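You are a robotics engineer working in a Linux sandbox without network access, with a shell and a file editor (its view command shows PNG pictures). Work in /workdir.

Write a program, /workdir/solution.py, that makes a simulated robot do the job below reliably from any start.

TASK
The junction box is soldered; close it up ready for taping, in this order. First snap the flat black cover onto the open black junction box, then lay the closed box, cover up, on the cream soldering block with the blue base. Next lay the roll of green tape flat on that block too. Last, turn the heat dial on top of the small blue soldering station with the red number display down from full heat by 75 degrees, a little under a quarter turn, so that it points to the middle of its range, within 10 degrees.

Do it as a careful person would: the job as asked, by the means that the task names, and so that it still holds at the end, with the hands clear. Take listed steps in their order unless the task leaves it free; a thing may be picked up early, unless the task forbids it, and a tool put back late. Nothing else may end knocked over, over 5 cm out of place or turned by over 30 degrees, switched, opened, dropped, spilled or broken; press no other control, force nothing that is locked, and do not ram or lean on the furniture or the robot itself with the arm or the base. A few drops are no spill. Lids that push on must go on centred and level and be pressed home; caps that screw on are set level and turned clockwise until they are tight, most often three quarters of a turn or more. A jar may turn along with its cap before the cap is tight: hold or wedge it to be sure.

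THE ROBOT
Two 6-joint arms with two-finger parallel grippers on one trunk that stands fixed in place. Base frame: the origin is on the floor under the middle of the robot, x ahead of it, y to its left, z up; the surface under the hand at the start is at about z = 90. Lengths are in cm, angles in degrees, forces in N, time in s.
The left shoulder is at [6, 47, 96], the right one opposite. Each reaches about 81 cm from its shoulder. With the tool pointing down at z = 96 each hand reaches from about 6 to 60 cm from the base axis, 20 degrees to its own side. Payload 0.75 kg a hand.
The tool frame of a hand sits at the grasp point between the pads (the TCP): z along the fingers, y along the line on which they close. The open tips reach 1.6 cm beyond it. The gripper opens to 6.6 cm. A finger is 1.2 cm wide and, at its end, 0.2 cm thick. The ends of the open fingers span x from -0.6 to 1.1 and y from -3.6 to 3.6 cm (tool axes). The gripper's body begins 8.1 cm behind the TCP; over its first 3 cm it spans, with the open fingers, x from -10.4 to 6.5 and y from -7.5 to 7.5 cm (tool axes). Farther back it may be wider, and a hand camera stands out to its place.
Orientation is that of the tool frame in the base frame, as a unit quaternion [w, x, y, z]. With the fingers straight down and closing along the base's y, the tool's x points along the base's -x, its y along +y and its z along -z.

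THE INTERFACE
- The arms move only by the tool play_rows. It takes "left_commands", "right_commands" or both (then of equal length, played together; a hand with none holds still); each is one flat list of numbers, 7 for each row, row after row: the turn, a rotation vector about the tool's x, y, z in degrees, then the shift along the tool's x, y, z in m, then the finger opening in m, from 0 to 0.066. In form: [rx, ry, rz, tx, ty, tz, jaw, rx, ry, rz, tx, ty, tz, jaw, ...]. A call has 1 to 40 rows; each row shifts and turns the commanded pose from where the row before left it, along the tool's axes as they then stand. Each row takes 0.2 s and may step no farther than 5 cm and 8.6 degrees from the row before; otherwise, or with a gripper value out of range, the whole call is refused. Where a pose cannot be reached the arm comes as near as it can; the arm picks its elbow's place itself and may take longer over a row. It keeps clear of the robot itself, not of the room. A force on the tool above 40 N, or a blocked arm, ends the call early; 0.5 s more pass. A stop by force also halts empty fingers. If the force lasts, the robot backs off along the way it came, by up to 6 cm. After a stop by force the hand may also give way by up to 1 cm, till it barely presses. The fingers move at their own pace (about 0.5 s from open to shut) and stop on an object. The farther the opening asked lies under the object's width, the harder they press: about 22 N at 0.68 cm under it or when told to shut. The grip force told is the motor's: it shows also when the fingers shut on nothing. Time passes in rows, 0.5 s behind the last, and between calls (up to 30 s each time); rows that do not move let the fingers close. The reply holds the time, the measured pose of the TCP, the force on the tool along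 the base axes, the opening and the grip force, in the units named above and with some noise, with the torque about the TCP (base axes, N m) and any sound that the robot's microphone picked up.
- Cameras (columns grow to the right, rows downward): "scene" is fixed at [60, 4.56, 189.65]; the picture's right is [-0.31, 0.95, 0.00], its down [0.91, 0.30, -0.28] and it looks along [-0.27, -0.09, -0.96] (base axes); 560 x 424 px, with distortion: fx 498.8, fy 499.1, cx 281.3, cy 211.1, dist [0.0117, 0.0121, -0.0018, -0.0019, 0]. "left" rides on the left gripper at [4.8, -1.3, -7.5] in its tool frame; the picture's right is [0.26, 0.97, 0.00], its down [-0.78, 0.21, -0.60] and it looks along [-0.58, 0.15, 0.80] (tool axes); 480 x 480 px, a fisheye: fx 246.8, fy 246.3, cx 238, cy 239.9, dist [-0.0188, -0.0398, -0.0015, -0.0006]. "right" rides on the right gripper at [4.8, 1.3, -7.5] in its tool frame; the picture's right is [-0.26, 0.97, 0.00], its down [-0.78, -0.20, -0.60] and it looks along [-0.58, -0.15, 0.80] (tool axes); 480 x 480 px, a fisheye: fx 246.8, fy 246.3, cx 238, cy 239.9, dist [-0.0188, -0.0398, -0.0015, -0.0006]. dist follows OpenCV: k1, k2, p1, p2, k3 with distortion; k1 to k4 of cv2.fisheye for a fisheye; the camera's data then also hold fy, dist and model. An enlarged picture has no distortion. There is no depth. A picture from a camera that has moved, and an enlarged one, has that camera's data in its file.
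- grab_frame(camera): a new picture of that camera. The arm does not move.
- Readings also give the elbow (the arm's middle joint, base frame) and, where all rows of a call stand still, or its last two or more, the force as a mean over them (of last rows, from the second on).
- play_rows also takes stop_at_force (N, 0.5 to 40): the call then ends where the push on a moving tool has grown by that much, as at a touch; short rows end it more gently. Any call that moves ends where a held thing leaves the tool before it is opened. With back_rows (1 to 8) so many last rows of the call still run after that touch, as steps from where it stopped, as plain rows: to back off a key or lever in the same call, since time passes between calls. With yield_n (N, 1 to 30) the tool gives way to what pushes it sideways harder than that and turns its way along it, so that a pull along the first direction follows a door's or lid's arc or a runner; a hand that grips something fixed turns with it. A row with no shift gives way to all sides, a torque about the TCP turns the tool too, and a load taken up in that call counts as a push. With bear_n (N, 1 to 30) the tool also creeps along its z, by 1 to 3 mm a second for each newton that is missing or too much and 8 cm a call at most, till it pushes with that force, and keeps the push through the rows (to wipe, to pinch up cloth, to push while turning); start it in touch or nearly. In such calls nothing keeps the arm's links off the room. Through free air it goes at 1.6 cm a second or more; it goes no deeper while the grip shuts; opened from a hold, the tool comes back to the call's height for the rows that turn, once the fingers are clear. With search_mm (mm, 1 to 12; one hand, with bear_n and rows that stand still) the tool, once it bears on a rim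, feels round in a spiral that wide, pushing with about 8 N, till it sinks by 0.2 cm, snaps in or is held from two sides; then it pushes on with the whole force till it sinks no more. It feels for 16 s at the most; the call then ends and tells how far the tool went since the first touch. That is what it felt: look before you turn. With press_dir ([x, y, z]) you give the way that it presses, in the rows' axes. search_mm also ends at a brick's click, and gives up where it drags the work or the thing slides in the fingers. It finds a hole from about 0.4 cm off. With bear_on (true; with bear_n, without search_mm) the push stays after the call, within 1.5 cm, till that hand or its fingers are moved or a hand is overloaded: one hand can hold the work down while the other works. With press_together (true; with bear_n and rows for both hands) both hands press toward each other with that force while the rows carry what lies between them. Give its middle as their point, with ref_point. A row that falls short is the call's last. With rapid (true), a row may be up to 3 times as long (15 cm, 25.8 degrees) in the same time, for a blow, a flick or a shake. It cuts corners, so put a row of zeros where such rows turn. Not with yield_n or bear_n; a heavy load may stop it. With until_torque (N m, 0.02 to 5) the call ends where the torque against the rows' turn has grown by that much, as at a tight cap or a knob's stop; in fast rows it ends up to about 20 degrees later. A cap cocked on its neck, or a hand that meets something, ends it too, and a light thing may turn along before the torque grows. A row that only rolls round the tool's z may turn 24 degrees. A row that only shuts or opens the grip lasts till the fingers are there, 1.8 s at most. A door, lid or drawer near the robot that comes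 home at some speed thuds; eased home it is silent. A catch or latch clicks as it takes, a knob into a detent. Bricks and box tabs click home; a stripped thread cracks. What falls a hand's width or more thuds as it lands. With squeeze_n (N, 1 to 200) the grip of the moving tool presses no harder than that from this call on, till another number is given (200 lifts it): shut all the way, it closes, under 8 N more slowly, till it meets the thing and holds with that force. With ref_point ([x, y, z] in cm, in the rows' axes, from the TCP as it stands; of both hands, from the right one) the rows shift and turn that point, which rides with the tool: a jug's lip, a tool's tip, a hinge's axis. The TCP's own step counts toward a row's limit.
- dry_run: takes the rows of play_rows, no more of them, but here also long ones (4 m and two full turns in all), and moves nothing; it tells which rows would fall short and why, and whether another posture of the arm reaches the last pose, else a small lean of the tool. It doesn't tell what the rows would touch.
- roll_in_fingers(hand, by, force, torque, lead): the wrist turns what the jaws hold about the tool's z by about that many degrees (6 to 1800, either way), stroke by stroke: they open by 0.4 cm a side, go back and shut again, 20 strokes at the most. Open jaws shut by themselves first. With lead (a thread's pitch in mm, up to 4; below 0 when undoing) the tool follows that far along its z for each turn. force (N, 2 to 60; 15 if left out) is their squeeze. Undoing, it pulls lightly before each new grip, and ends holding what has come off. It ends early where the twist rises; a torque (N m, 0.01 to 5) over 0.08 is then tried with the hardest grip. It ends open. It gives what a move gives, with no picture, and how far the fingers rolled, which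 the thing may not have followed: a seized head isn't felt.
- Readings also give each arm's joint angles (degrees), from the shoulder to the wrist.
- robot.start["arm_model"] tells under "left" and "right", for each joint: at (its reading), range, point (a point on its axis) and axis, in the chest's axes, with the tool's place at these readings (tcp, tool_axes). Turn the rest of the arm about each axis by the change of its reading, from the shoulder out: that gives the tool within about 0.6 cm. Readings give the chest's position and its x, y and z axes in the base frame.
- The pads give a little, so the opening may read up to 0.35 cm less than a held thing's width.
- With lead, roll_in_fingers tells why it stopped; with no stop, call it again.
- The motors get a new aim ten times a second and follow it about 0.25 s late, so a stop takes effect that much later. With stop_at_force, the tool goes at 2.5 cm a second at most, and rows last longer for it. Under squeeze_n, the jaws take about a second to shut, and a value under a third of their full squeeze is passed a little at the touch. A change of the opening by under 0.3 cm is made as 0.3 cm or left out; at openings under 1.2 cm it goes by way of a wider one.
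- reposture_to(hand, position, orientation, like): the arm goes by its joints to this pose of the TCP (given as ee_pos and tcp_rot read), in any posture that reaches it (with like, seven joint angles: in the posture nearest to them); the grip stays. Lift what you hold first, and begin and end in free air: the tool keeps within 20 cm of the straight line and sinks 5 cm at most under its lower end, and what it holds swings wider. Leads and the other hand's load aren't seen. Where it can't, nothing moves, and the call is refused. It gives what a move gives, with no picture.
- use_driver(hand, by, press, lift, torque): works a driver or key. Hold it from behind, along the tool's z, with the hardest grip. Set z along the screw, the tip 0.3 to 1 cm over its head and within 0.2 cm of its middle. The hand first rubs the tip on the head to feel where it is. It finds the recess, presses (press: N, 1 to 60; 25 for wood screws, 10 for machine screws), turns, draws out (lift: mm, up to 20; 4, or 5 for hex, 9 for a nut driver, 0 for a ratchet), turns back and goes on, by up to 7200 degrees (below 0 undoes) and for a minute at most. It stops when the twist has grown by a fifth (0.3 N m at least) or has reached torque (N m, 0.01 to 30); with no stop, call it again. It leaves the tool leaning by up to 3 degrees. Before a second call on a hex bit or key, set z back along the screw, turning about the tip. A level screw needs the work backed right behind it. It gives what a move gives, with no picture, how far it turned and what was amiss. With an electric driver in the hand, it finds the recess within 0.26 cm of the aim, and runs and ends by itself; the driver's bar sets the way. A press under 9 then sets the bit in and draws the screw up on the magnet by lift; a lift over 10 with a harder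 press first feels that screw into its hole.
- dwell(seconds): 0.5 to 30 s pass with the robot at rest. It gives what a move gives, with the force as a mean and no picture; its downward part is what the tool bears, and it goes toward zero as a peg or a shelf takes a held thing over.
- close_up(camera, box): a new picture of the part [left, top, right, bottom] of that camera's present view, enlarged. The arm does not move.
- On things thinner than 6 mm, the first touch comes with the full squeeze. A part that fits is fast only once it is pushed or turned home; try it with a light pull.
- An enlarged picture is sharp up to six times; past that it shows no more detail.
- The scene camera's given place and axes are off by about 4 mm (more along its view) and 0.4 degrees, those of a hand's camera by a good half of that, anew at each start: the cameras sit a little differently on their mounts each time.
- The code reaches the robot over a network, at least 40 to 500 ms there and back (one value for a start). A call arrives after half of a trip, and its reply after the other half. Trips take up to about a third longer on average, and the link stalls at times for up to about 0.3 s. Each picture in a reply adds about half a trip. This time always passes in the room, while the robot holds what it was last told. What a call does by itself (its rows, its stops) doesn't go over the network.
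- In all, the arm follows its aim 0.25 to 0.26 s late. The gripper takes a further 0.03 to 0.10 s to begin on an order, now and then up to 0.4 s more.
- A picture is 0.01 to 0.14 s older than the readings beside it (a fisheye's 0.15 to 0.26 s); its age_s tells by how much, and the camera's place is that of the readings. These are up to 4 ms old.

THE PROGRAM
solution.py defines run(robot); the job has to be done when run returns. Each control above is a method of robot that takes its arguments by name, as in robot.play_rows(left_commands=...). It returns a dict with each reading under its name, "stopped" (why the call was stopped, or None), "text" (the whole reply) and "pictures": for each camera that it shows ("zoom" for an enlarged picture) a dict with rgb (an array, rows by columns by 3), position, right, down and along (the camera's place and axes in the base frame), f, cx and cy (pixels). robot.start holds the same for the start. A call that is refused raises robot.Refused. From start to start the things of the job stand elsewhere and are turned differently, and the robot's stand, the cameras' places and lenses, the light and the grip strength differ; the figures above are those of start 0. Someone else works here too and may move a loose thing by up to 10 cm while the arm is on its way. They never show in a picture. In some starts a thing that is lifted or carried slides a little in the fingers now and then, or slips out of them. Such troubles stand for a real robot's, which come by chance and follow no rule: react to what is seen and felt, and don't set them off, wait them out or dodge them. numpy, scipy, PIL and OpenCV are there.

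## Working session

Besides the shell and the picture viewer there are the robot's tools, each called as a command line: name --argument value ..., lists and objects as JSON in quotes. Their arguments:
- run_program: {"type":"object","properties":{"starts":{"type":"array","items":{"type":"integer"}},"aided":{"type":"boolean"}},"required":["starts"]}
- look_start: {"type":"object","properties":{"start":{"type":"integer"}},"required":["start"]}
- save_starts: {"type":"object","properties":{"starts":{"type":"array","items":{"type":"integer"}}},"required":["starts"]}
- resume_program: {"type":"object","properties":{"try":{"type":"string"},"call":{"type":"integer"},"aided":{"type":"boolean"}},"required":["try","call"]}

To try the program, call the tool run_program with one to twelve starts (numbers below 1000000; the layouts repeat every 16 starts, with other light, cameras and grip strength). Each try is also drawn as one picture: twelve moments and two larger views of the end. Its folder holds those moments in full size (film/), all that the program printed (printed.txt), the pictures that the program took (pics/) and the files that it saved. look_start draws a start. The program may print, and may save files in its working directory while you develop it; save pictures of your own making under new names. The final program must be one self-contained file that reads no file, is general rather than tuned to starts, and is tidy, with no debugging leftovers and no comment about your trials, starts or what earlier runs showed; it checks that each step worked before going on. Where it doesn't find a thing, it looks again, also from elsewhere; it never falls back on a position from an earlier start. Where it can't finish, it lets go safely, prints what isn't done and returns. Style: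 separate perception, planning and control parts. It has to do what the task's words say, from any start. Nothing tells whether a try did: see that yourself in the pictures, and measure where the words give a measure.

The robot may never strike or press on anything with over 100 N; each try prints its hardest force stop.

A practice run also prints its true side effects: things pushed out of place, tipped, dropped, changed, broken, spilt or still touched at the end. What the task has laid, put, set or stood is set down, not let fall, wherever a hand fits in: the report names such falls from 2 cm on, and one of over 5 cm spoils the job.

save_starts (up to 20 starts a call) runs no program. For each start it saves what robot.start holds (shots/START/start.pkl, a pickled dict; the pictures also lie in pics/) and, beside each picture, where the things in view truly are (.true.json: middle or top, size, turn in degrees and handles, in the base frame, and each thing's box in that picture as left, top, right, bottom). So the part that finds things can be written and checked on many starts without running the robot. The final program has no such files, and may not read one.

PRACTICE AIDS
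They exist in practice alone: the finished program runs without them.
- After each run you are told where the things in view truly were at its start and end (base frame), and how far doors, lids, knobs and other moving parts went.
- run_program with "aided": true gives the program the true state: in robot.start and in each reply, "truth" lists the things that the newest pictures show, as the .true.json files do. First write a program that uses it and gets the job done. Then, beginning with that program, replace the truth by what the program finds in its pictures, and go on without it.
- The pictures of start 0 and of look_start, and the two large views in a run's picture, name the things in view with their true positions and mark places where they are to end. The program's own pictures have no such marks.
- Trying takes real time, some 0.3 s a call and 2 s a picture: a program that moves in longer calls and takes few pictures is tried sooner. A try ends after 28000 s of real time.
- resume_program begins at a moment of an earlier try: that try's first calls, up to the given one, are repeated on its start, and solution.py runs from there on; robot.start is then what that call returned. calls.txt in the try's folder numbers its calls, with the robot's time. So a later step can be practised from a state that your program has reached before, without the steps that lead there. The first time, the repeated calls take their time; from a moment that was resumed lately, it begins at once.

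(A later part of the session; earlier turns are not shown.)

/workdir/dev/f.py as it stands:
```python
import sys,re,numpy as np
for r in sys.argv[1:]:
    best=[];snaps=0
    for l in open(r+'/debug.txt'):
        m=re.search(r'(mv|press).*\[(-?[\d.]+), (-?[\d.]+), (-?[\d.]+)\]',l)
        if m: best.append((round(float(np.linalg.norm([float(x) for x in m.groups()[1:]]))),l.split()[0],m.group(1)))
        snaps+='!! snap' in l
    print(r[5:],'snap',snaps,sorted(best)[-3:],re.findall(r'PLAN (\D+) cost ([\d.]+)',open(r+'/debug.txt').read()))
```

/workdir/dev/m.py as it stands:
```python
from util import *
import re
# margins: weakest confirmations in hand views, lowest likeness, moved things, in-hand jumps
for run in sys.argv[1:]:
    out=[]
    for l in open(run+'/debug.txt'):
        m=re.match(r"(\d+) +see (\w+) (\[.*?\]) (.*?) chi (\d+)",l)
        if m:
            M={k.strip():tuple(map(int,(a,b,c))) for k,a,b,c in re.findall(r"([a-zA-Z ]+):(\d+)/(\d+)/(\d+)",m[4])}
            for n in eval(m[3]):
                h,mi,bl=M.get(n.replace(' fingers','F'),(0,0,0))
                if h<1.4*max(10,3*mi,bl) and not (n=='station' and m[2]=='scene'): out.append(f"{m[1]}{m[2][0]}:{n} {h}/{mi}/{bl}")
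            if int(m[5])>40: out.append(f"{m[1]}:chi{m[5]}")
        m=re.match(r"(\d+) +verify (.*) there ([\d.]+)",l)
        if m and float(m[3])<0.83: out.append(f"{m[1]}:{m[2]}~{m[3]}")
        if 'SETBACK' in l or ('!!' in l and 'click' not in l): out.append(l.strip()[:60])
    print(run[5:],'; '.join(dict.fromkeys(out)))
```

```bash
cd /workdir && cat dev/build.sh && cat dev/final.py && cat dev/s.sh && bash dev/build.sh dev/rec.py && wc -l solution.py && ls src
```

```text
#!/bin/bash
# usage: build.sh [extra dev file ...]
cd /workdir; cat src/p*.py > dev/lib.py; cat dev/lib.py "$@" > solution.py
import glob,re,ast,collections
parts=[''.join(l for l in open(f) if '# DEV' not in l).strip('\n') for f in sorted(glob.glob('/workdir/src/p*.py'))]
s='\n\n\n'.join(parts)+'\n'; open('/workdir/solution.py','w').write(s)
t=ast.parse(s); L=s.split('\n'); print(len(L),'lines; long:',[i+1 for i,l in enumerate(L) if len(l)>120],'trailing',[i+1 for i,l in enumerate(L) if l!=l.rstrip()],'3 blanks', '\n\n\n\n' in s)
used=collections.Counter(); defs=[]
for n in ast.walk(t):
    if isinstance(n,ast.Name): (used.update([n.id]) if isinstance(n.ctx,ast.Load) else defs.append(n.id))
    elif isinstance(n,ast.Attribute): (used.update([n.attr]) if isinstance(n.ctx,ast.Load) else defs.append(n.attr))
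    elif isinstance(n,(ast.FunctionDef,ast.ClassDef)): defs.append(n.name)
    elif isinstance(n,ast.alias): defs.append(n.asname or n.name)
print('unused',sorted({d for d in defs if not used[d]}))
for f in ast.walk(t):
    if isinstance(f,ast.FunctionDef):
        u={n.id for n in ast.walk(f) if isinstance(n,ast.Name) and isinstance(n.ctx,ast.Load)}
        d={n.id for n in ast.walk(f) if isinstance(n,ast.Name) and isinstance(n.ctx,ast.Store)}|{a.arg for a in f.args.args}
        if d-u-{'_','self'}: print('local',f.name,d-u-{'_','self'})
print([l for l in L if re.search(r'truth|DEV|debug|open\(|pickle',l)])
#!/bin/bash
for r in "$@"; do echo "== $r"; grep -E "PLAN|SETBACK|!!|gone|unclear|Error|NOTE" $r/debug.txt | sed -e 's/  */ /g' -e 's/array//g' | cut -c1-130; echo dial $(grep DIAL $r/debug.txt | awk '{print $3}'); done
1656 solution.py
p0_head.py
p1_geometry.py
p2_shapes.py
p3_view.py
p4_belief.py
p5_top.py
p6_eyes.py
p7_plan.py
p8_control.py
p9_job.py
```

run_program --starts '[210,213,220,221,222,223,224,225,226,227,228,229]' --aided true

```text
start 210: the program ran to its end; ended at 198 s after 131 calls; force stops 0; side effects: none; picture: runs/029_start210/film.png
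truly, at the start (base frame, cm): middle junction box middle [39.6, -1.2, 90.8], turned 13.0 degrees; soldering block top [57.3, 11.4, 92.0], turned 79.0 degrees; insulating tape middle [41.0, 11.8, 90.9], turned -81.0 degrees; soldering heat dial middle [68.0, -20.0, 98.5], turned to 75.0 degrees (shut -75.0, open 75.0); flux dish middle [32.0, 15.0, 91.4], turned -90.0 degrees; middle junction box lid middle [32.0, -1.0, 90.3], turned -90.0 degrees; soldering iron middle [48.7, -13.3, 95.0], turned -90.0 degrees; soldering iron cord middle [40.1, -22.2, 90.8]; soldering iron stand middle [50.7, -13.5, 93.6], turned -90.0 degrees; soldering tip cleaner middle [54.5, -6.5, 92.1], turned -90.0 degrees; soldering block middle [57.3, 11.4, 91.0], turned 79.0 degrees; grey bench drawer middle [40.2, 10.0, 73.9], slid to 0.0 (shut 0.0, open 36.0); test button middle [60.5, 32.5, 105.6], slid to -0.0 (shut 0.0, open 0.5); cell tester power switch middle [60.5, 38.5, 105.7], turned to 8.0 degrees (shut 8.0, open -8.0)
truly, at the end (base frame, cm): middle junction box middle [56.7, 6.8, 92.8], turned -55.0 degrees; soldering block top [57.3, 11.4, 92.0], turned 79.0 degrees; insulating tape middle [57.1, 16.3, 92.9], turned -66.0 degrees; soldering heat dial middle [68.0, -20.0, 98.5], turned to 0.2 degrees (shut -75.0, open 75.0); soldering iron cord middle [40.1, -22.2, 90.8]; flux dish middle [32.0, 15.0, 91.4], turned -90.0 degrees; cell tester power switch middle [60.5, 38.5, 105.7], turned to 8.0 degrees (shut 8.0, open -8.0); test button middle [60.5, 32.5, 105.6], slid to -0.0 (shut 0.0, open 0.5); soldering iron middle [48.7, -13.3, 95.0], turned -90.0 degrees
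truly, parts that move: soldering heat dial turns from -75 (shut) to 75 (open) degrees: 75 at the start, 0 to 75 on the way, 0.2 at the end; grey bench drawer slides from 0 (shut) to 360 (open) mm: 0 at the start, 0 to 0 on the way, 0 at the end; test button slides from 0 (shut) to 5 (open) mm: -0 at the start, -0 to -0 on the way, -0 at the end; cell tester power switch turns from 8 (shut) to -8 (open) degrees: 8 at the start, 8 to 8 on the way, 8 at the end; cell tester drawer slides from 0 (shut) to 165 (open) mm: 0 at the start, 0 to 0 on the way, 0 at the end; air valve lever turns from 0 (shut) to 90 (open) degrees: 90 at the start, 90 to 90 on the way, 90 at the end

start 213: the program ran to its end; ended at 188 s after 125 calls; force stops 0; side effects: none; picture: runs/029_start213/film.png
truly, at the start (base frame, cm): middle junction box middle [43.6, 2.9, 90.8], turned -67.0 degrees; soldering block top [59.0, 14.0, 92.0], turned -92.0 degrees; insulating tape middle [45.5, 12.8, 90.9], turned 97.0 degrees; soldering heat dial middle [73.0, -15.0, 98.5], turned to 75.0 degrees (shut -75.0, open 75.0); flux dish middle [37.0, 20.0, 91.4], turned -90.0 degrees; middle junction box lid middle [37.0, 4.0, 90.3], turned -90.0 degrees; soldering iron cord middle [45.1, -17.2, 90.8]; soldering iron middle [53.8, -8.3, 95.0], turned -90.0 degrees; soldering iron stand middle [55.8, -8.5, 93.6], turned -90.0 degrees; soldering tip cleaner middle [59.5, -1.5, 92.1], turned -90.0 degrees; soldering block middle [59.0, 14.0, 91.0], turned -92.0 degrees; grey bench drawer middle [45.2, 15.0, 73.9], slid to 0.0 (shut 0.0, open 36.0)
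truly, at the end (base frame, cm): middle junction box middle [59.5, 10.7, 92.8], turned -32.0 degrees; soldering block top [59.0, 14.0, 92.0], turned -92.0 degrees; insulating tape middle [58.8, 18.9, 92.9], turned 115.0 degrees; soldering heat dial middle [73.0, -15.0, 98.5], turned to 1.2 degrees (shut -75.0, open 75.0); flux dish middle [37.0, 20.0, 91.4], turned -90.0 degrees; soldering iron cord middle [45.1, -17.2, 90.8]
truly, parts that move: soldering heat dial turns from -75 (shut) to 75 (open) degrees: 75 at the start, 0.7 to 75 on the way, 1.2 at the end; grey bench drawer slides from 0 (shut) to 360 (open) mm: 0 at the start, 0 to 0 on the way, 0 at the end; test button slides from 0 (shut) to 5 (open) mm: -0 at the start, -0 to -0 on the way, -0 at the end; cell tester power switch turns from 8 (shut) to -8 (open) degrees: 8 at the start, 8 to 8 on the way, 8 at the end; cell tester drawer slides from 0 (shut) to 165 (open) mm: 0 at the start, 0 to 0 on the way, 0 at the end; cell tester probe bars slides from 0 (shut) to 16 (open) mm: -0 at the start, -0 to -0 on the way, -0 at the end; air valve lever turns from 0 (shut) to 90 (open) degrees: 90 at the start, 90 to 90 on the way, 90 at the end

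start 220: the program ran to its end; ended at 220 s after 124 calls; force stops 0; side effects: none; picture: runs/029_start220/film.png
truly, at the start (base frame, cm): middle junction box middle [37.5, 6.9, 90.8], turned 106.0 degrees; soldering block top [58.1, 17.2, 92.0], turned -88.0 degrees; insulating tape middle [40.6, 16.8, 90.9], turned 17.0 degrees; soldering heat dial middle [68.0, -15.0, 98.5], turned to 75.0 degrees (shut -75.0, open 75.0); flux dish middle [32.0, 20.0, 91.4], turned -90.0 degrees; middle junction box lid middle [32.0, 4.0, 90.3], turned -90.0 degrees; soldering iron middle [48.7, -8.3, 95.0], turned -90.0 degrees; soldering iron cord middle [40.1, -17.2, 90.8]; soldering iron stand middle [50.7, -8.5, 93.6], turned -90.0 degrees; soldering block middle [58.1, 17.2, 91.0], turned -88.0 degrees; soldering tip cleaner middle [54.5, -1.5, 92.1], turned -90.0 degrees; test button middle [60.5, 37.5, 105.6], slid to -0.0 (shut 0.0, open 0.5); grey bench drawer middle [40.2, 15.0, 73.9], slid to 0.0 (shut 0.0, open 36.0)
truly, at the end (base frame, cm): middle junction box middle [57.5, 13.5, 92.8], turned 137.0 degrees; soldering block top [58.1, 17.2, 92.0], turned -88.0 degrees; insulating tape middle [56.8, 22.2, 92.9], turned 16.0 degrees; soldering heat dial middle [68.0, -15.0, 98.5], turned to 1.0 degrees (shut -75.0, open 75.0); flux dish middle [32.0, 20.0, 91.4], turned -90.0 degrees; soldering iron cord middle [40.1, -17.2, 90.8]
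truly, parts that move: soldering heat dial turns from -75 (shut) to 75 (open) degrees: 75 at the start, 1 to 75 on the way, 1 at the end; test button slides from 0 (shut) to 5 (open) mm: -0 at the start, -0 to -0 on the way, -0 at the end; grey bench drawer slides from 0 (shut) to 360 (open) mm: 0 at the start, 0 to 0 on the way, 0 at the end; cell tester power switch turns from 8 (shut) to -8 (open) degrees: 8 at the start, 8 to 8 on the way, 8 at the end; cell tester drawer slides from 0 (shut) to 165 (open) mm: 0 at the start, 0 to 0 on the way, 0 at the end; cell tester probe bars slides from 0 (shut) to 16 (open) mm: -0 at the start, -0 to -0 on the way, -0 at the end; air valve lever turns from 0 (shut) to 90 (open) degrees: 90 at the start, 90 to 90 on the way, 90 at the end

start 221: the program ran to its end; ended at 172 s after 124 calls; force stops 0; side effects: none; picture: runs/029_start221/film.png
truly, at the start (base frame, cm): middle junction box middle [40.3, 2.6, 90.8], turned 75.0 degrees; soldering block top [56.9, 19.1, 92.0], turned -74.0 degrees; insulating tape middle [40.8, 21.8, 90.9], turned 77.0 degrees; soldering heat dial middle [68.0, -15.0, 98.5], turned to 75.0 degrees (shut -75.0, open 75.0); flux dish middle [32.0, 20.0, 91.4], turned -90.0 degrees; middle junction box lid middle [32.0, 4.0, 90.3], turned -90.0 degrees; soldering iron middle [48.7, -8.3, 95.0], turned -90.0 degrees; soldering iron cord middle [40.1, -17.2, 90.8]; soldering iron stand middle [50.7, -8.5, 93.6], turned -90.0 degrees; test button middle [60.5, 37.5, 105.6], slid to -0.0 (shut 0.0, open 0.5); soldering block middle [56.9, 19.1, 91.0], turned -74.0 degrees; soldering tip cleaner middle [54.5, -1.5, 92.1], turned -90.0 degrees; cell tester power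 switch middle [60.5, 43.5, 105.7], turned to 8.0 degrees (shut 8.0, open -8.0); grey bench drawer middle [40.2, 15.0, 73.9], slid to 0.0 (shut 0.0, open 36.0); cell tester drawer middle [60.2, 47.5, 93.1], slid to 0.0 (shut 0.0, open 16.5); cell tester middle [63.5, 47.5, 97.5], turned -90.0 degrees
truly, at the end (base frame, cm): middle junction box middle [57.3, 15.4, 92.8], turned 152.0 degrees; soldering block top [56.9, 19.1, 92.0], turned -74.0 degrees; insulating tape middle [54.9, 22.5, 92.9], turned 62.0 degrees; soldering heat dial middle [68.0, -15.0, 98.5], turned to -0.7 degrees (shut -75.0, open 75.0); flux dish middle [32.0, 20.0, 91.4], turned -90.0 degrees; soldering iron cord middle [40.1, -17.2, 90.8]; cell tester power switch middle [60.5, 43.5, 105.7], turned to 8.0 degrees (shut 8.0, open -8.0); test button middle [60.5, 37.5, 105.6], slid to -0.0 (shut 0.0, open 0.5)
truly, parts that move: soldering heat dial turns from -75 (shut) to 75 (open) degrees: 75 at the start, -1.1 to 75 on the way, -0.7 at the end; test button slides from 0 (shut) to 5 (open) mm: -0 at the start, -0 to -0 on the way, -0 at the end; cell tester power switch turns from 8 (shut) to -8 (open) degrees: 8 at the start, 8 to 8 on the way, 8 at the end; grey bench drawer slides from 0 (shut) to 360 (open) mm: 0 at the start, 0 to 0 on the way, 0 at the end; cell tester drawer slides from 0 (shut) to 165 (open) mm: 0 at the start, 0 to 0 on the way, 0 at the end; cell tester probe bars slides from 0 (shut) to 16 (open) mm: -0 at the start, -0 to -0 on the way, -0 at the end; air valve lever turns from 0 (shut) to 90 (open) degrees: 90 at the start, 90 to 90 on the way, 90 at the end

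start 222: the program ran to its end; ended at 212 s after 139 calls; force stops 0; side effects: none; picture: runs/029_start222/film.png
truly, at the start (base frame, cm): middle junction box middle [38.7, 5.5, 90.8], turned 169.0 degrees; soldering block top [54.0, 14.0, 92.0], turned -92.0 degrees; insulating tape middle [41.3, 18.9, 90.9], turned 88.0 degrees; soldering heat dial middle [68.0, -15.0, 98.5], turned to 75.0 degrees (shut -75.0, open 75.0); middle junction box lid middle [32.0, 4.0, 90.3], turned -90.0 degrees; flux dish middle [32.0, 20.0, 91.4], turned -90.0 degrees; soldering iron middle [48.7, -8.3, 95.0], turned -90.0 degrees; soldering iron cord middle [40.1, -17.2, 90.8]; soldering iron stand middle [50.7, -8.5, 93.6], turned -90.0 degrees; soldering tip cleaner middle [54.5, -1.5, 92.1], turned -90.0 degrees; soldering block middle [54.0, 14.0, 91.0], turned -92.0 degrees; test button middle [60.5, 37.5, 105.6], slid to -0.0 (shut 0.0, open 0.5); cell tester power switch middle [60.5, 43.5, 105.7], turned to 8.0 degrees (shut 8.0, open -8.0); grey bench drawer middle [40.2, 15.0, 73.9], slid to 0.0 (shut 0.0, open 36.0)
truly, at the end (base frame, cm): middle junction box middle [53.1, 10.5, 92.8], turned 133.0 degrees; soldering block top [54.0, 14.0, 92.0], turned -92.0 degrees; insulating tape middle [53.1, 19.0, 92.9], turned 109.0 degrees; soldering heat dial middle [68.0, -15.0, 98.5], turned to -0.5 degrees (shut -75.0, open 75.0); flux dish middle [32.0, 20.0, 91.4], turned -90.0 degrees; soldering iron cord middle [40.1, -17.2, 90.8]; test button middle [60.5, 37.5, 105.6], slid to -0.0 (shut 0.0, open 0.5); cell tester power switch middle [60.5, 43.5, 105.7], turned to 8.0 degrees (shut 8.0, open -8.0)
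truly, parts that move: soldering heat dial turns from -75 (shut) to 75 (open) degrees: 75 at the start, -0.5 to 75 on the way, -0.5 at the end; test button slides from 0 (shut) to 5 (open) mm: -0 at the start, -0 to -0 on the way, -0 at the end; cell tester power switch turns from 8 (shut) to -8 (open) degrees: 8 at the start, 8 to 8 on the way, 8 at the end; grey bench drawer slides from 0 (shut) to 360 (open) mm: 0 at the start, 0 to 0 on the way, 0 at the end; cell tester drawer slides from 0 (shut) to 165 (open) mm: 0 at the start, 0 to 0 on the way, 0 at the end; cell tester probe bars slides from 0 (shut) to 16 (open) mm: -0 at the start, -0 to -0 on the way, -0 at the end; air valve lever turns from 0 (shut) to 90 (open) degrees: 90 at the start, 90 to 90 on the way, 90 at the end
Setback: the box is not where it was

start 223: the program ran to its end; ended at 188 s after 123 calls; force stops 0; side effects: none; picture: runs/029_start223/film.png
truly, at the start (base frame, cm): middle junction box middle [41.1, 3.4, 90.8], turned -106.0 degrees; soldering block top [59.3, 18.0, 92.0], turned 75.0 degrees; insulating tape middle [41.0, 16.0, 90.9], turned -90.0 degrees; soldering heat dial middle [68.0, -15.0, 98.5], turned to 75.0 degrees (shut -75.0, open 75.0); flux dish middle [32.0, 20.0, 91.4], turned -90.0 degrees; soldering iron cord middle [40.1, -17.2, 90.8]; soldering iron middle [48.7, -8.3, 95.0], turned -90.0 degrees; middle junction box lid middle [32.0, 4.0, 90.3], turned -90.0 degrees; soldering iron stand middle [50.7, -8.5, 93.6], turned -90.0 degrees; soldering tip cleaner middle [54.5, -1.5, 92.1], turned -90.0 degrees; soldering block middle [59.3, 18.0, 91.0], turned 75.0 degrees; test button middle [60.5, 37.5, 105.6], slid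 to -0.0 (shut 0.0, open 0.5); grey bench drawer middle [40.2, 15.0, 73.9], slid to 0.0 (shut 0.0, open 36.0); cell tester power switch middle [60.5, 43.5, 105.7], turned to 8.0 degrees (shut 8.0, open -8.0)
truly, at the end (base frame, cm): middle junction box middle [58.5, 15.9, 92.8], turned -14.0 degrees; soldering block top [59.3, 18.0, 92.0], turned 75.0 degrees; insulating tape middle [59.6, 23.0, 92.9], turned -120.0 degrees; soldering heat dial middle [68.0, -15.0, 98.5], turned to 0.6 degrees (shut -75.0, open 75.0); flux dish middle [32.0, 20.0, 91.4], turned -90.0 degrees; soldering iron cord middle [40.1, -17.2, 90.8]; cell tester power switch middle [60.5, 43.5, 105.7], turned to 8.0 degrees (shut 8.0, open -8.0); test button middle [60.5, 37.5, 105.6], slid to -0.0 (shut 0.0, open 0.5)
truly, parts that move: soldering heat dial turns from -75 (shut) to 75 (open) degrees: 75 at the start, 0.3 to 75 on the way, 0.6 at the end; test button slides from 0 (shut) to 5 (open) mm: -0 at the start, -0 to -0 on the way, -0 at the end; grey bench drawer slides from 0 (shut) to 360 (open) mm: 0 at the start, 0 to 0 on the way, 0 at the end; cell tester power switch turns from 8 (shut) to -8 (open) degrees: 8 at the start, 8 to 8 on the way, 8 at the end; cell tester drawer slides from 0 (shut) to 165 (open) mm: 0 at the start, 0 to 0 on the way, 0 at the end; cell tester probe bars slides from 0 (shut) to 16 (open) mm: -0 at the start, -0 to -0 on the way, -0 at the end; stop button slides from 0 (shut) to 5 (open) mm: -0 at the start, -0 to -0 on the way, -0 at the end; air valve lever turns from 0 (shut) to 90 (open) degrees: 90 at the start, 90 to 90 on the way, 90 at the end

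start 224: the program ran to its end; ended at 192 s after 127 calls; force stops 0; side effects: none; picture: runs/029_start224/film.png
truly, at the start (base frame, cm): middle junction box middle [39.9, 0.6, 90.8], turned -167.0 degrees; soldering block top [57.5, 14.7, 92.0], turned -91.0 degrees; insulating tape middle [43.8, 25.3, 90.9], turned 168.0 degrees; soldering heat dial middle [68.0, -15.0, 98.5], turned to 75.0 degrees (shut -75.0, open 75.0); flux dish middle [32.0, 20.0, 91.4], turned -90.0 degrees; middle junction box lid middle [32.0, 4.0, 90.3], turned -90.0 degrees; soldering iron middle [48.8, -8.3, 95.0], turned -90.0 degrees; soldering iron cord middle [40.1, -17.2, 90.8]; test button middle [60.5, 37.5, 105.6], slid to -0.0 (shut 0.0, open 0.5); soldering iron stand middle [50.8, -8.5, 93.6], turned -90.0 degrees; soldering block middle [57.5, 14.7, 91.0], turned -91.0 degrees; cell tester power switch middle [60.5, 43.5, 105.7], turned to 8.0 degrees (shut 8.0, open -8.0); soldering tip cleaner middle [54.5, -1.5, 92.1], turned -90.0 degrees; grey bench drawer middle [40.2, 15.0, 73.9], slid to 0.0 (shut 0.0, open 36.0); cell tester drawer middle [60.2, 47.5, 93.1], slid to 0.0 (shut 0.0, open 16.5); cell tester middle [63.5, 47.5, 97.5], turned -90.0 degrees
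truly, at the end (base frame, cm): middle junction box middle [56.7, 11.2, 92.8], turned 134.0 degrees; soldering block top [57.5, 14.7, 92.0], turned -91.0 degrees; insulating tape middle [56.6, 19.7, 92.9], turned 163.0 degrees; soldering heat dial middle [68.0, -15.0, 98.5], turned to 0.0 degrees (shut -75.0, open 75.0); flux dish middle [32.0, 20.0, 91.4], turned -90.0 degrees; soldering iron cord middle [40.1, -17.2, 90.8]; test button middle [60.5, 37.5, 105.6], slid to -0.0 (shut 0.0, open 0.5); cell tester power switch middle [60.5, 43.5, 105.7], turned to 8.0 degrees (shut 8.0, open -8.0)
truly, parts that move: soldering heat dial turns from -75 (shut) to 75 (open) degrees: 75 at the start, 0 to 75 on the way, 0 at the end; test button slides from 0 (shut) to 5 (open) mm: -0 at the start, -0 to -0 on the way, -0 at the end; cell tester power switch turns from 8 (shut) to -8 (open) degrees: 8 at the start, 8 to 8 on the way, 8 at the end; grey bench drawer slides from 0 (shut) to 360 (open) mm: 0 at the start, 0 to 0 on the way, 0 at the end; cell tester drawer slides from 0 (shut) to 165 (open) mm: 0 at the start, 0 to 0 on the way, 0 at the end; cell tester probe bars slides from 0 (shut) to 16 (open) mm: -0 at the start, -0 to -0 on the way, -0 at the end; stop button slides from 0 (shut) to 5 (open) mm: -0 at the start, -0 to -0 on the way, -0 at the end; air valve lever turns from 0 (shut) to 90 (open) degrees: 90 at the start, 90 to 90 on the way, 90 at the end

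start 225: the program ran to its end; ended at 174 s after 122 calls; force stops 0; side effects: none; picture: runs/029_start225/film.png
truly, at the start (base frame, cm): middle junction box middle [40.3, 1.4, 90.8], turned -131.0 degrees; soldering block top [54.0, 14.0, 92.0], turned -92.0 degrees; insulating tape middle [39.9, 18.7, 90.9], turned -178.0 degrees; soldering heat dial middle [68.0, -15.0, 98.5], turned to 75.0 degrees (shut -75.0, open 75.0); flux dish middle [32.0, 20.0, 91.4], turned -90.0 degrees; middle junction box lid middle [32.0, 4.0, 90.3], turned -90.0 degrees; soldering iron middle [48.8, -8.3, 95.0], turned -90.0 degrees; soldering iron cord middle [40.1, -17.2, 90.8]; soldering iron stand middle [50.8, -8.5, 93.6], turned -90.0 degrees; soldering block middle [54.0, 14.0, 91.0], turned -92.0 degrees; soldering tip cleaner middle [54.5, -1.5, 92.1], turned -90.0 degrees; test button middle [60.5, 37.5, 105.6], slid to -0.0 (shut 0.0, open 0.5); grey bench drawer middle [40.2, 15.0, 73.9], slid to 0.0 (shut 0.0, open 36.0); cell tester power switch middle [60.5, 43.5, 105.7], turned to 8.0 degrees (shut 8.0, open -8.0)
truly, at the end (base frame, cm): middle junction box middle [54.0, 9.6, 92.8], turned -46.0 degrees; soldering block top [54.0, 14.0, 92.0], turned -92.0 degrees; insulating tape middle [53.1, 18.8, 92.9], turned -160.0 degrees; soldering heat dial middle [68.0, -15.0, 98.5], turned to 0.3 degrees (shut -75.0, open 75.0); flux dish middle [32.0, 20.0, 91.4], turned -90.0 degrees; soldering iron cord middle [40.1, -17.2, 90.8]; cell tester power switch middle [60.5, 43.5, 105.7], turned to 8.0 degrees (shut 8.0, open -8.0); test button middle [60.5, 37.5, 105.6], slid to -0.0 (shut 0.0, open 0.5)
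truly, parts that move: soldering heat dial turns from -75 (shut) to 75 (open) degrees: 75 at the start, 0.3 to 75 on the way, 0.3 at the end; test button slides from 0 (shut) to 5 (open) mm: -0 at the start, -0 to -0 on the way, -0 at the end; grey bench drawer slides from 0 (shut) to 360 (open) mm: 0 at the start, 0 to 0 on the way, 0 at the end; cell tester power switch turns from 8 (shut) to -8 (open) degrees: 8 at the start, 8 to 8 on the way, 8 at the end; cell tester drawer slides from 0 (shut) to 165 (open) mm: 0 at the start, 0 to 0 on the way, 0 at the end; cell tester probe bars slides from 0 (shut) to 16 (open) mm: -0 at the start, -0 to -0 on the way, -0 at the end; air valve lever turns from 0 (shut) to 90 (open) degrees: 90 at the start, 90 to 90 on the way, 90 at the end

start 226: the program ran to its end; ended at 174 s after 125 calls; force stops 0; side effects: none; picture: runs/029_start226/film.png
truly, at the start (base frame, cm): middle junction box middle [39.6, -1.2, 90.8], turned 13.0 degrees; soldering block top [57.3, 11.4, 92.0], turned 79.0 degrees; insulating tape middle [41.0, 11.8, 90.9], turned -81.0 degrees; soldering heat dial middle [68.0, -20.0, 98.5], turned to 75.0 degrees (shut -75.0, open 75.0); flux dish middle [32.0, 15.0, 91.4], turned -90.0 degrees; middle junction box lid middle [32.0, -1.0, 90.3], turned -90.0 degrees; soldering iron middle [48.7, -13.3, 95.0], turned -90.0 degrees; soldering iron cord middle [40.1, -22.2, 90.8]; soldering iron stand middle [50.7, -13.5, 93.6], turned -90.0 degrees; soldering tip cleaner middle [54.5, -6.5, 92.1], turned -90.0 degrees; soldering block middle [57.3, 11.4, 91.0], turned 79.0 degrees; grey bench drawer middle [40.2, 10.0, 73.9], slid to 0.0 (shut 0.0, open 36.0); test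 button middle [60.5, 32.5, 105.6], slid to -0.0 (shut 0.0, open 0.5); cell tester power switch middle [60.5, 38.5, 105.7], turned to 8.0 degrees (shut 8.0, open -8.0)
truly, at the end (base frame, cm): middle junction box middle [56.4, 7.0, 92.8], turned -56.0 degrees; soldering block top [57.3, 11.4, 92.0], turned 79.0 degrees; insulating tape middle [58.0, 16.2, 92.9], turned -67.0 degrees; soldering heat dial middle [68.0, -20.0, 98.5], turned to 1.1 degrees (shut -75.0, open 75.0); soldering iron cord middle [40.1, -22.2, 90.8]; flux dish middle [32.0, 15.0, 91.4], turned -90.0 degrees; soldering iron middle [48.7, -13.3, 95.0], turned -90.0 degrees
truly, parts that move: soldering heat dial turns from -75 (shut) to 75 (open) degrees: 75 at the start, 0.7 to 75 on the way, 1.1 at the end; grey bench drawer slides from 0 (shut) to 360 (open) mm: 0 at the start, 0 to 0 on the way, 0 at the end; test button slides from 0 (shut) to 5 (open) mm: -0 at the start, -0 to -0 on the way, -0 at the end; cell tester power switch turns from 8 (shut) to -8 (open) degrees: 8 at the start, 8 to 8 on the way, 8 at the end; cell tester drawer slides from 0 (shut) to 165 (open) mm: 0 at the start, 0 to 0 on the way, 0 at the end; air valve lever turns from 0 (shut) to 90 (open) degrees: 90 at the start, 90 to 90 on the way, 90 at the end

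start 227: the program ran to its end; ended at 219 s after 145 calls; force stops 0; side effects: none; picture: runs/029_start227/film.png
truly, at the start (base frame, cm): middle junction box middle [41.3, 18.4, 90.8], turned 165.0 degrees; soldering block top [59.3, 20.7, 92.0], turned 82.0 degrees; insulating tape middle [41.1, 34.1, 90.9], turned -26.0 degrees; soldering heat dial middle [68.0, -10.0, 98.5], turned to 75.0 degrees (shut -75.0, open 75.0); flux dish middle [32.0, 25.0, 91.4], turned -90.0 degrees; soldering iron middle [48.8, -3.3, 95.0], turned -90.0 degrees; middle junction box lid middle [32.0, 9.0, 90.3], turned -90.0 degrees; soldering iron cord middle [40.1, -12.2, 90.8]; soldering iron stand middle [50.8, -3.5, 93.6], turned -90.0 degrees; soldering tip cleaner middle [54.5, 3.5, 92.1], turned -90.0 degrees; test button middle [60.5, 42.5, 105.6], slid to -0.0 (shut 0.0, open 0.5); soldering block middle [59.3, 20.7, 91.0], turned 82.0 degrees; grey bench drawer middle [40.2, 20.0, 73.9], slid to 0.0 (shut 0.0, open 36.0); cell tester drawer middle [60.2, 52.5, 93.1], slid to 0.0 (shut 0.0, open 16.5); cell tester middle [63.5, 52.5, 97.5], turned -90.0 degrees
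truly, at the end (base frame, cm): middle junction box middle [58.1, 17.2, 92.8], turned 127.0 degrees; soldering block top [59.3, 20.7, 92.0], turned 82.0 degrees; insulating tape middle [60.2, 25.6, 92.9], turned -55.0 degrees; soldering heat dial middle [68.0, -10.0, 98.5], turned to 0.5 degrees (shut -75.0, open 75.0); flux dish middle [32.0, 25.0, 91.4], turned -90.0 degrees; test button middle [60.5, 42.5, 105.6], slid to -0.0 (shut 0.0, open 0.5); soldering iron cord middle [40.1, -12.2, 90.8]
truly, parts that move: soldering heat dial turns from -75 (shut) to 75 (open) degrees: 75 at the start, 0.5 to 75 on the way, 0.5 at the end; test button slides from 0 (shut) to 5 (open) mm: -0 at the start, -0 to -0 on the way, -0 at the end; grey bench drawer slides from 0 (shut) to 360 (open) mm: 0 at the start, 0 to 0 on the way, 0 at the end; cell tester drawer slides from 0 (shut) to 165 (open) mm: 0 at the start, 0 to 0 on the way, 0 at the end; cell tester power switch turns from 8 (shut) to -8 (open) degrees: 8 at the start, 8 to 8 on the way, 8 at the end; stop button slides from 0 (shut) to 5 (open) mm: -0 at the start, -0 to -0 on the way, -0 at the end; cell tester probe bars slides from 0 (shut) to 16 (open) mm: -0 at the start, -0 to -0 on the way, -0 at the end; start button slides from 0 (shut) to 5 (open) mm: -0 at the start, -0 to -0 on the way, -0 at the end
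Setback: the tape is not where it was

start 228: the program ran to its end; ended at 230 s after 129 calls; force stops 0; side effects: none; picture: runs/029_start228/film.png
truly, at the start (base frame, cm): middle junction box middle [38.4, -2.8, 90.8], turned -59.0 degrees; soldering block top [57.6, 8.3, 92.0], turned -171.0 degrees; insulating tape middle [39.8, 8.6, 90.9], turned 88.0 degrees; soldering heat dial middle [68.0, -25.0, 98.5], turned to 75.0 degrees (shut -75.0, open 75.0); flux dish middle [32.0, 10.0, 91.4], turned -90.0 degrees; soldering iron middle [48.8, -18.3, 95.0], turned -90.0 degrees; middle junction box lid middle [32.0, -6.0, 90.3], turned -90.0 degrees; soldering iron cord middle [40.1, -27.2, 90.8]; soldering iron stand middle [50.8, -18.5, 93.6], turned -90.0 degrees; soldering tip cleaner middle [54.5, -11.5, 92.1], turned -90.0 degrees; soldering block middle [57.6, 8.3, 91.0], turned -171.0 degrees; grey bench drawer middle [40.2, 5.0, 73.9], slid to 0.0 (shut 0.0, open 36.0); test button middle [60.5, 27.5, 105.6], slid to -0.0 (shut 0.0, open 0.5); cell tester power switch middle [60.5, 33.5, 105.7], turned to 8.0 degrees (shut 8.0, open -8.0); soldering station middle [71.5, -25.0, 95.1], turned -90.0 degrees
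truly, at the end (base frame, cm): middle junction box middle [60.9, 9.4, 92.8], turned -36.0 degrees; soldering block top [57.6, 8.3, 92.0], turned -171.0 degrees; insulating tape middle [52.5, 8.5, 92.9], turned 87.0 degrees; soldering heat dial middle [68.0, -25.0, 98.5], turned to 0.1 degrees (shut -75.0, open 75.0); soldering iron cord middle [40.1, -27.2, 90.8]; soldering iron middle [48.8, -18.3, 95.0], turned -90.0 degrees; cell tester power switch middle [60.5, 33.5, 105.7], turned to 8.0 degrees (shut 8.0, open -8.0); flux dish middle [32.0, 10.0, 91.4], turned -90.0 degrees; test button middle [60.5, 27.5, 105.6], slid to -0.0 (shut 0.0, open 0.5); soldering iron stand middle [50.8, -18.5, 93.6], turned -90.0 degrees
truly, parts that move: soldering heat dial turns from -75 (shut) to 75 (open) degrees: 75 at the start, 0 to 75 on the way, 0.1 at the end; grey bench drawer slides from 0 (shut) to 360 (open) mm: 0 at the start, 0 to 0 on the way, 0 at the end; test button slides from 0 (shut) to 5 (open) mm: -0 at the start, -0 to -0 on the way, -0 at the end; cell tester power switch turns from 8 (shut) to -8 (open) degrees: 8 at the start, 8 to 8 on the way, 8 at the end; cell tester drawer slides from 0 (shut) to 165 (open) mm: 0 at the start, 0 to 0 on the way, 0 at the end; stop button slides from 0 (shut) to 5 (open) mm: -0 at the start, -0 to -0 on the way, -0 at the end; air valve lever turns from 0 (shut) to 90 (open) degrees: 90 at the start, 90 to 90 on the way, 90 at the end

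start 229: the program ran to its end; ended at 183 s after 126 calls; force stops 0; side effects: none; picture: runs/029_start229/film.png
truly, at the start (base frame, cm): middle junction box middle [43.6, 2.9, 90.8], turned -67.0 degrees; soldering block top [59.0, 14.0, 92.0], turned -92.0 degrees; insulating tape middle [45.5, 12.8, 90.9], turned 97.0 degrees; soldering heat dial middle [73.0, -15.0, 98.5], turned to 75.0 degrees (shut -75.0, open 75.0); middle junction box lid middle [37.0, 4.0, 90.3], turned -90.0 degrees; flux dish middle [37.0, 20.0, 91.4], turned -90.0 degrees; soldering iron cord middle [45.1, -17.2, 90.8]; soldering iron middle [53.8, -8.3, 95.0], turned -90.0 degrees; soldering iron stand middle [55.8, -8.5, 93.6], turned -90.0 degrees; soldering block middle [59.0, 14.0, 91.0], turned -92.0 degrees; soldering tip cleaner middle [59.5, -1.5, 92.1], turned -90.0 degrees; grey bench drawer middle [45.2, 15.0, 73.9], slid to 0.0 (shut 0.0, open 36.0)
truly, at the end (base frame, cm): middle junction box middle [59.5, 10.4, 92.8], turned -32.0 degrees; soldering block top [59.0, 14.0, 92.0], turned -92.0 degrees; insulating tape middle [59.0, 19.0, 92.9], turned 113.0 degrees; soldering heat dial middle [73.0, -15.0, 98.5], turned to 0.4 degrees (shut -75.0, open 75.0); flux dish middle [37.0, 20.0, 91.4], turned -90.0 degrees; soldering iron cord middle [45.1, -17.2, 90.8]
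truly, parts that move: soldering heat dial turns from -75 (shut) to 75 (open) degrees: 75 at the start, 0.3 to 75 on the way, 0.4 at the end; grey bench drawer slides from 0 (shut) to 360 (open) mm: 0 at the start, 0 to 0 on the way, 0 at the end; test button slides from 0 (shut) to 5 (open) mm: -0 at the start, -0 to -0 on the way, -0 at the end; cell tester power switch turns from 8 (shut) to -8 (open) degrees: 8 at the start, 8 to 8 on the way, 8 at the end; cell tester drawer slides from 0 (shut) to 165 (open) mm: 0 at the start, 0 to 0 on the way, 0 at the end; air valve lever turns from 0 (shut) to 90 (open) degrees: 90 at the start, 90 to 90 on the way, 90 at the end
```

```bash
cd /workdir && bash dev/s.sh runs/029_start* | grep -vE "^ *[0-9.]* *PLAN" | cut -c1-140 | head -90; python3 dev/m.py runs/029_start* | tail -30; python3 dev/f.py runs/029_start* | tail -14
```

```text
== runs/029_start210
42 !! snap None
119 !! click None
dial -74.9 -74.9 -74.5 -51.3 -29.5 -12.4 0.0 -0.1
== runs/029_start213
31 !! snap None
113 !! click None
dial -75.1 -75.0 -71.2 -38.4 -19.7 -11.3 -0.6 -0.2
== runs/029_start220
37 !! snap None
112 !! click None
dial -75.1 -75.1 -71.1 -48.2 -25.6 -10.6 -1.0 -1.2
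== runs/029_start221
35 !! snap None
112 !! click None
dial -75.0 -75.1 -74.6 -51.8 -22.0 -14.1 -7.5 0.1 0.8
== runs/029_start222
18 SETBACK the box is not where it was
26 verify box gone 0.00 (39.06,5.57,90.00 h169 t0)
48 !! snap None
127 !! click None
dial -75.0 -75.1 -66.6 -43.4 -21.3 -13.3 -11.8 -0.2 0.1
== runs/029_start223
33 !! snap None
111 !! click None
dial -75.0 -75.1 -75.0 -52.0 -26.6 -9.3 -0.4 -0.8
== runs/029_start224
38 !! snap None
115 !! click None
dial -74.9 -74.9 -70.2 -46.9 -28.8 -11.7 -0.1 0.0
== runs/029_start225
30 !! snap None
110 !! click None
dial -75.1 -75.1 -72.9 -45.9 -26.4 -13.0 0.0 -0.5
== runs/029_start226
36 !! snap None
113 !! click None
dial -75.1 -75.3 -72.0 -40.9 -21.4 -11.5 -0.8 -1.2
== runs/029_start227
38 !! snap None
76 SETBACK the tape is not where it was
83 verify tape gone -0.03 (40.55,34.27,89.99 h4 t0)
133 !! click None
dial -75.0 -75.0 -69.7 -45.0 -24.5 -8.5 -0.2 -0.5
== runs/029_start228
35 !! snap None
117 !! click None
dial -75.0 -75.0 -65.7 -46.9 -24.0 -14.5 -12.1 0.0 -0.0
== runs/029_start229
36 !! snap None
114 !! click None
dial -75.3 -75.2 -65.7 -43.1 -18.3 -8.9 -0.2 0.0
029_start210 29l:cover 18/1/14; 42 !! snap None
029_start213 31 !! snap None
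029_start220 37 !! snap None
029_start221 35 !! snap None
029_start222 18 SETBACK the box is not where it was; 26s:box 0/129/0; 48 !! snap None
029_start223 33 !! snap None
029_start224 38 !! snap None
029_start225 30 !! snap None; 69l:tape 45/16/0
029_start226 36 !! snap None
029_start227 38 !! snap None; 76l:tape 0/67/0; 76 SETBACK the tape is not where it was; 83s:tape 0/136/0
029_start228 35 !! snap None
029_start229 36 !! snap None
029_start210 snap 1 [(31, '33', 'mv'), (32, '34', 'mv'), (32, '37', 'mv')] [('cover', '3.7'), ('closed box', '3.4'), ('tape', '1.6')]
029_start213 snap 1 [(30, '4', 'mv'), (31, '109', 'mv'), (32, '115', 'mv')] [('cover', '0.4'), ('closed box', '1.4'), ('tape', '1.6')]
029_start220 snap 1 [(25, '82', 'mv'), (27, '114', 'mv'), (27, '4', 'mv')] [('cover', '0.3'), ('closed box', '1.0'), ('tape', '1.1')]
029_start221 snap 1 [(27, '82', 'mv'), (28, '32', 'mv'), (29, '4', 'mv')] [('cover', '1.0'), ('closed box', '1.2'), ('tape', '0.6')]
029_start222 snap 1 [(25, '123', 'mv'), (28, '4', 'mv'), (30, '131', 'mv')] [('cover', '1.3'), ('cover', '1.0'), ('closed box', '1.3'), ('tape', '0.7')]
029_start223 snap 1 [(26, '100', 'mv'), (26, '107', 'mv'), (27, '109', 'mv')] [('cover', '0.9'), ('closed box', '1.5'), ('tape', '1.4')]
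029_start224 snap 1 [(25, '113', 'mv'), (26, '4', 'mv'), (27, '117', 'mv')] [('cover', '1.0'), ('closed box', '2.2'), ('tape', '1.1')]
029_start225 snap 1 [(27, '15', 'mv'), (27, '50', 'mv'), (32, '4', 'mv')] [('cover', '1.4'), ('closed box', '3.7'), ('tape', '0.7')]
029_start226 snap 1 [(26, '115', 'mv'), (28, '30', 'mv'), (29, '4', 'mv')] [('cover', '2.8'), ('closed box', '2.7'), ('tape', '1.6')]
029_start227 snap 1 [(29, '102', 'mv'), (29, '135', 'mv'), (30, '105', 'mv')] [('cover', '0.3'), ('closed box', '0.9'), ('tape', '1.0'), ('tape', '1.1')]
029_start228 snap 1 [(30, '1', 'mv'), (30, '29', 'mv'), (30, '59', 'mv')] [('cover', '0.3'), ('closed box', '3.4'), ('tape', '1.6')]
029_start229 snap 1 [(29, '112', 'mv'), (30, '110', 'mv'), (32, '116', 'mv')] [('cover', '0.4'), ('closed box', '1.5'), ('tape', '1.6')]
```

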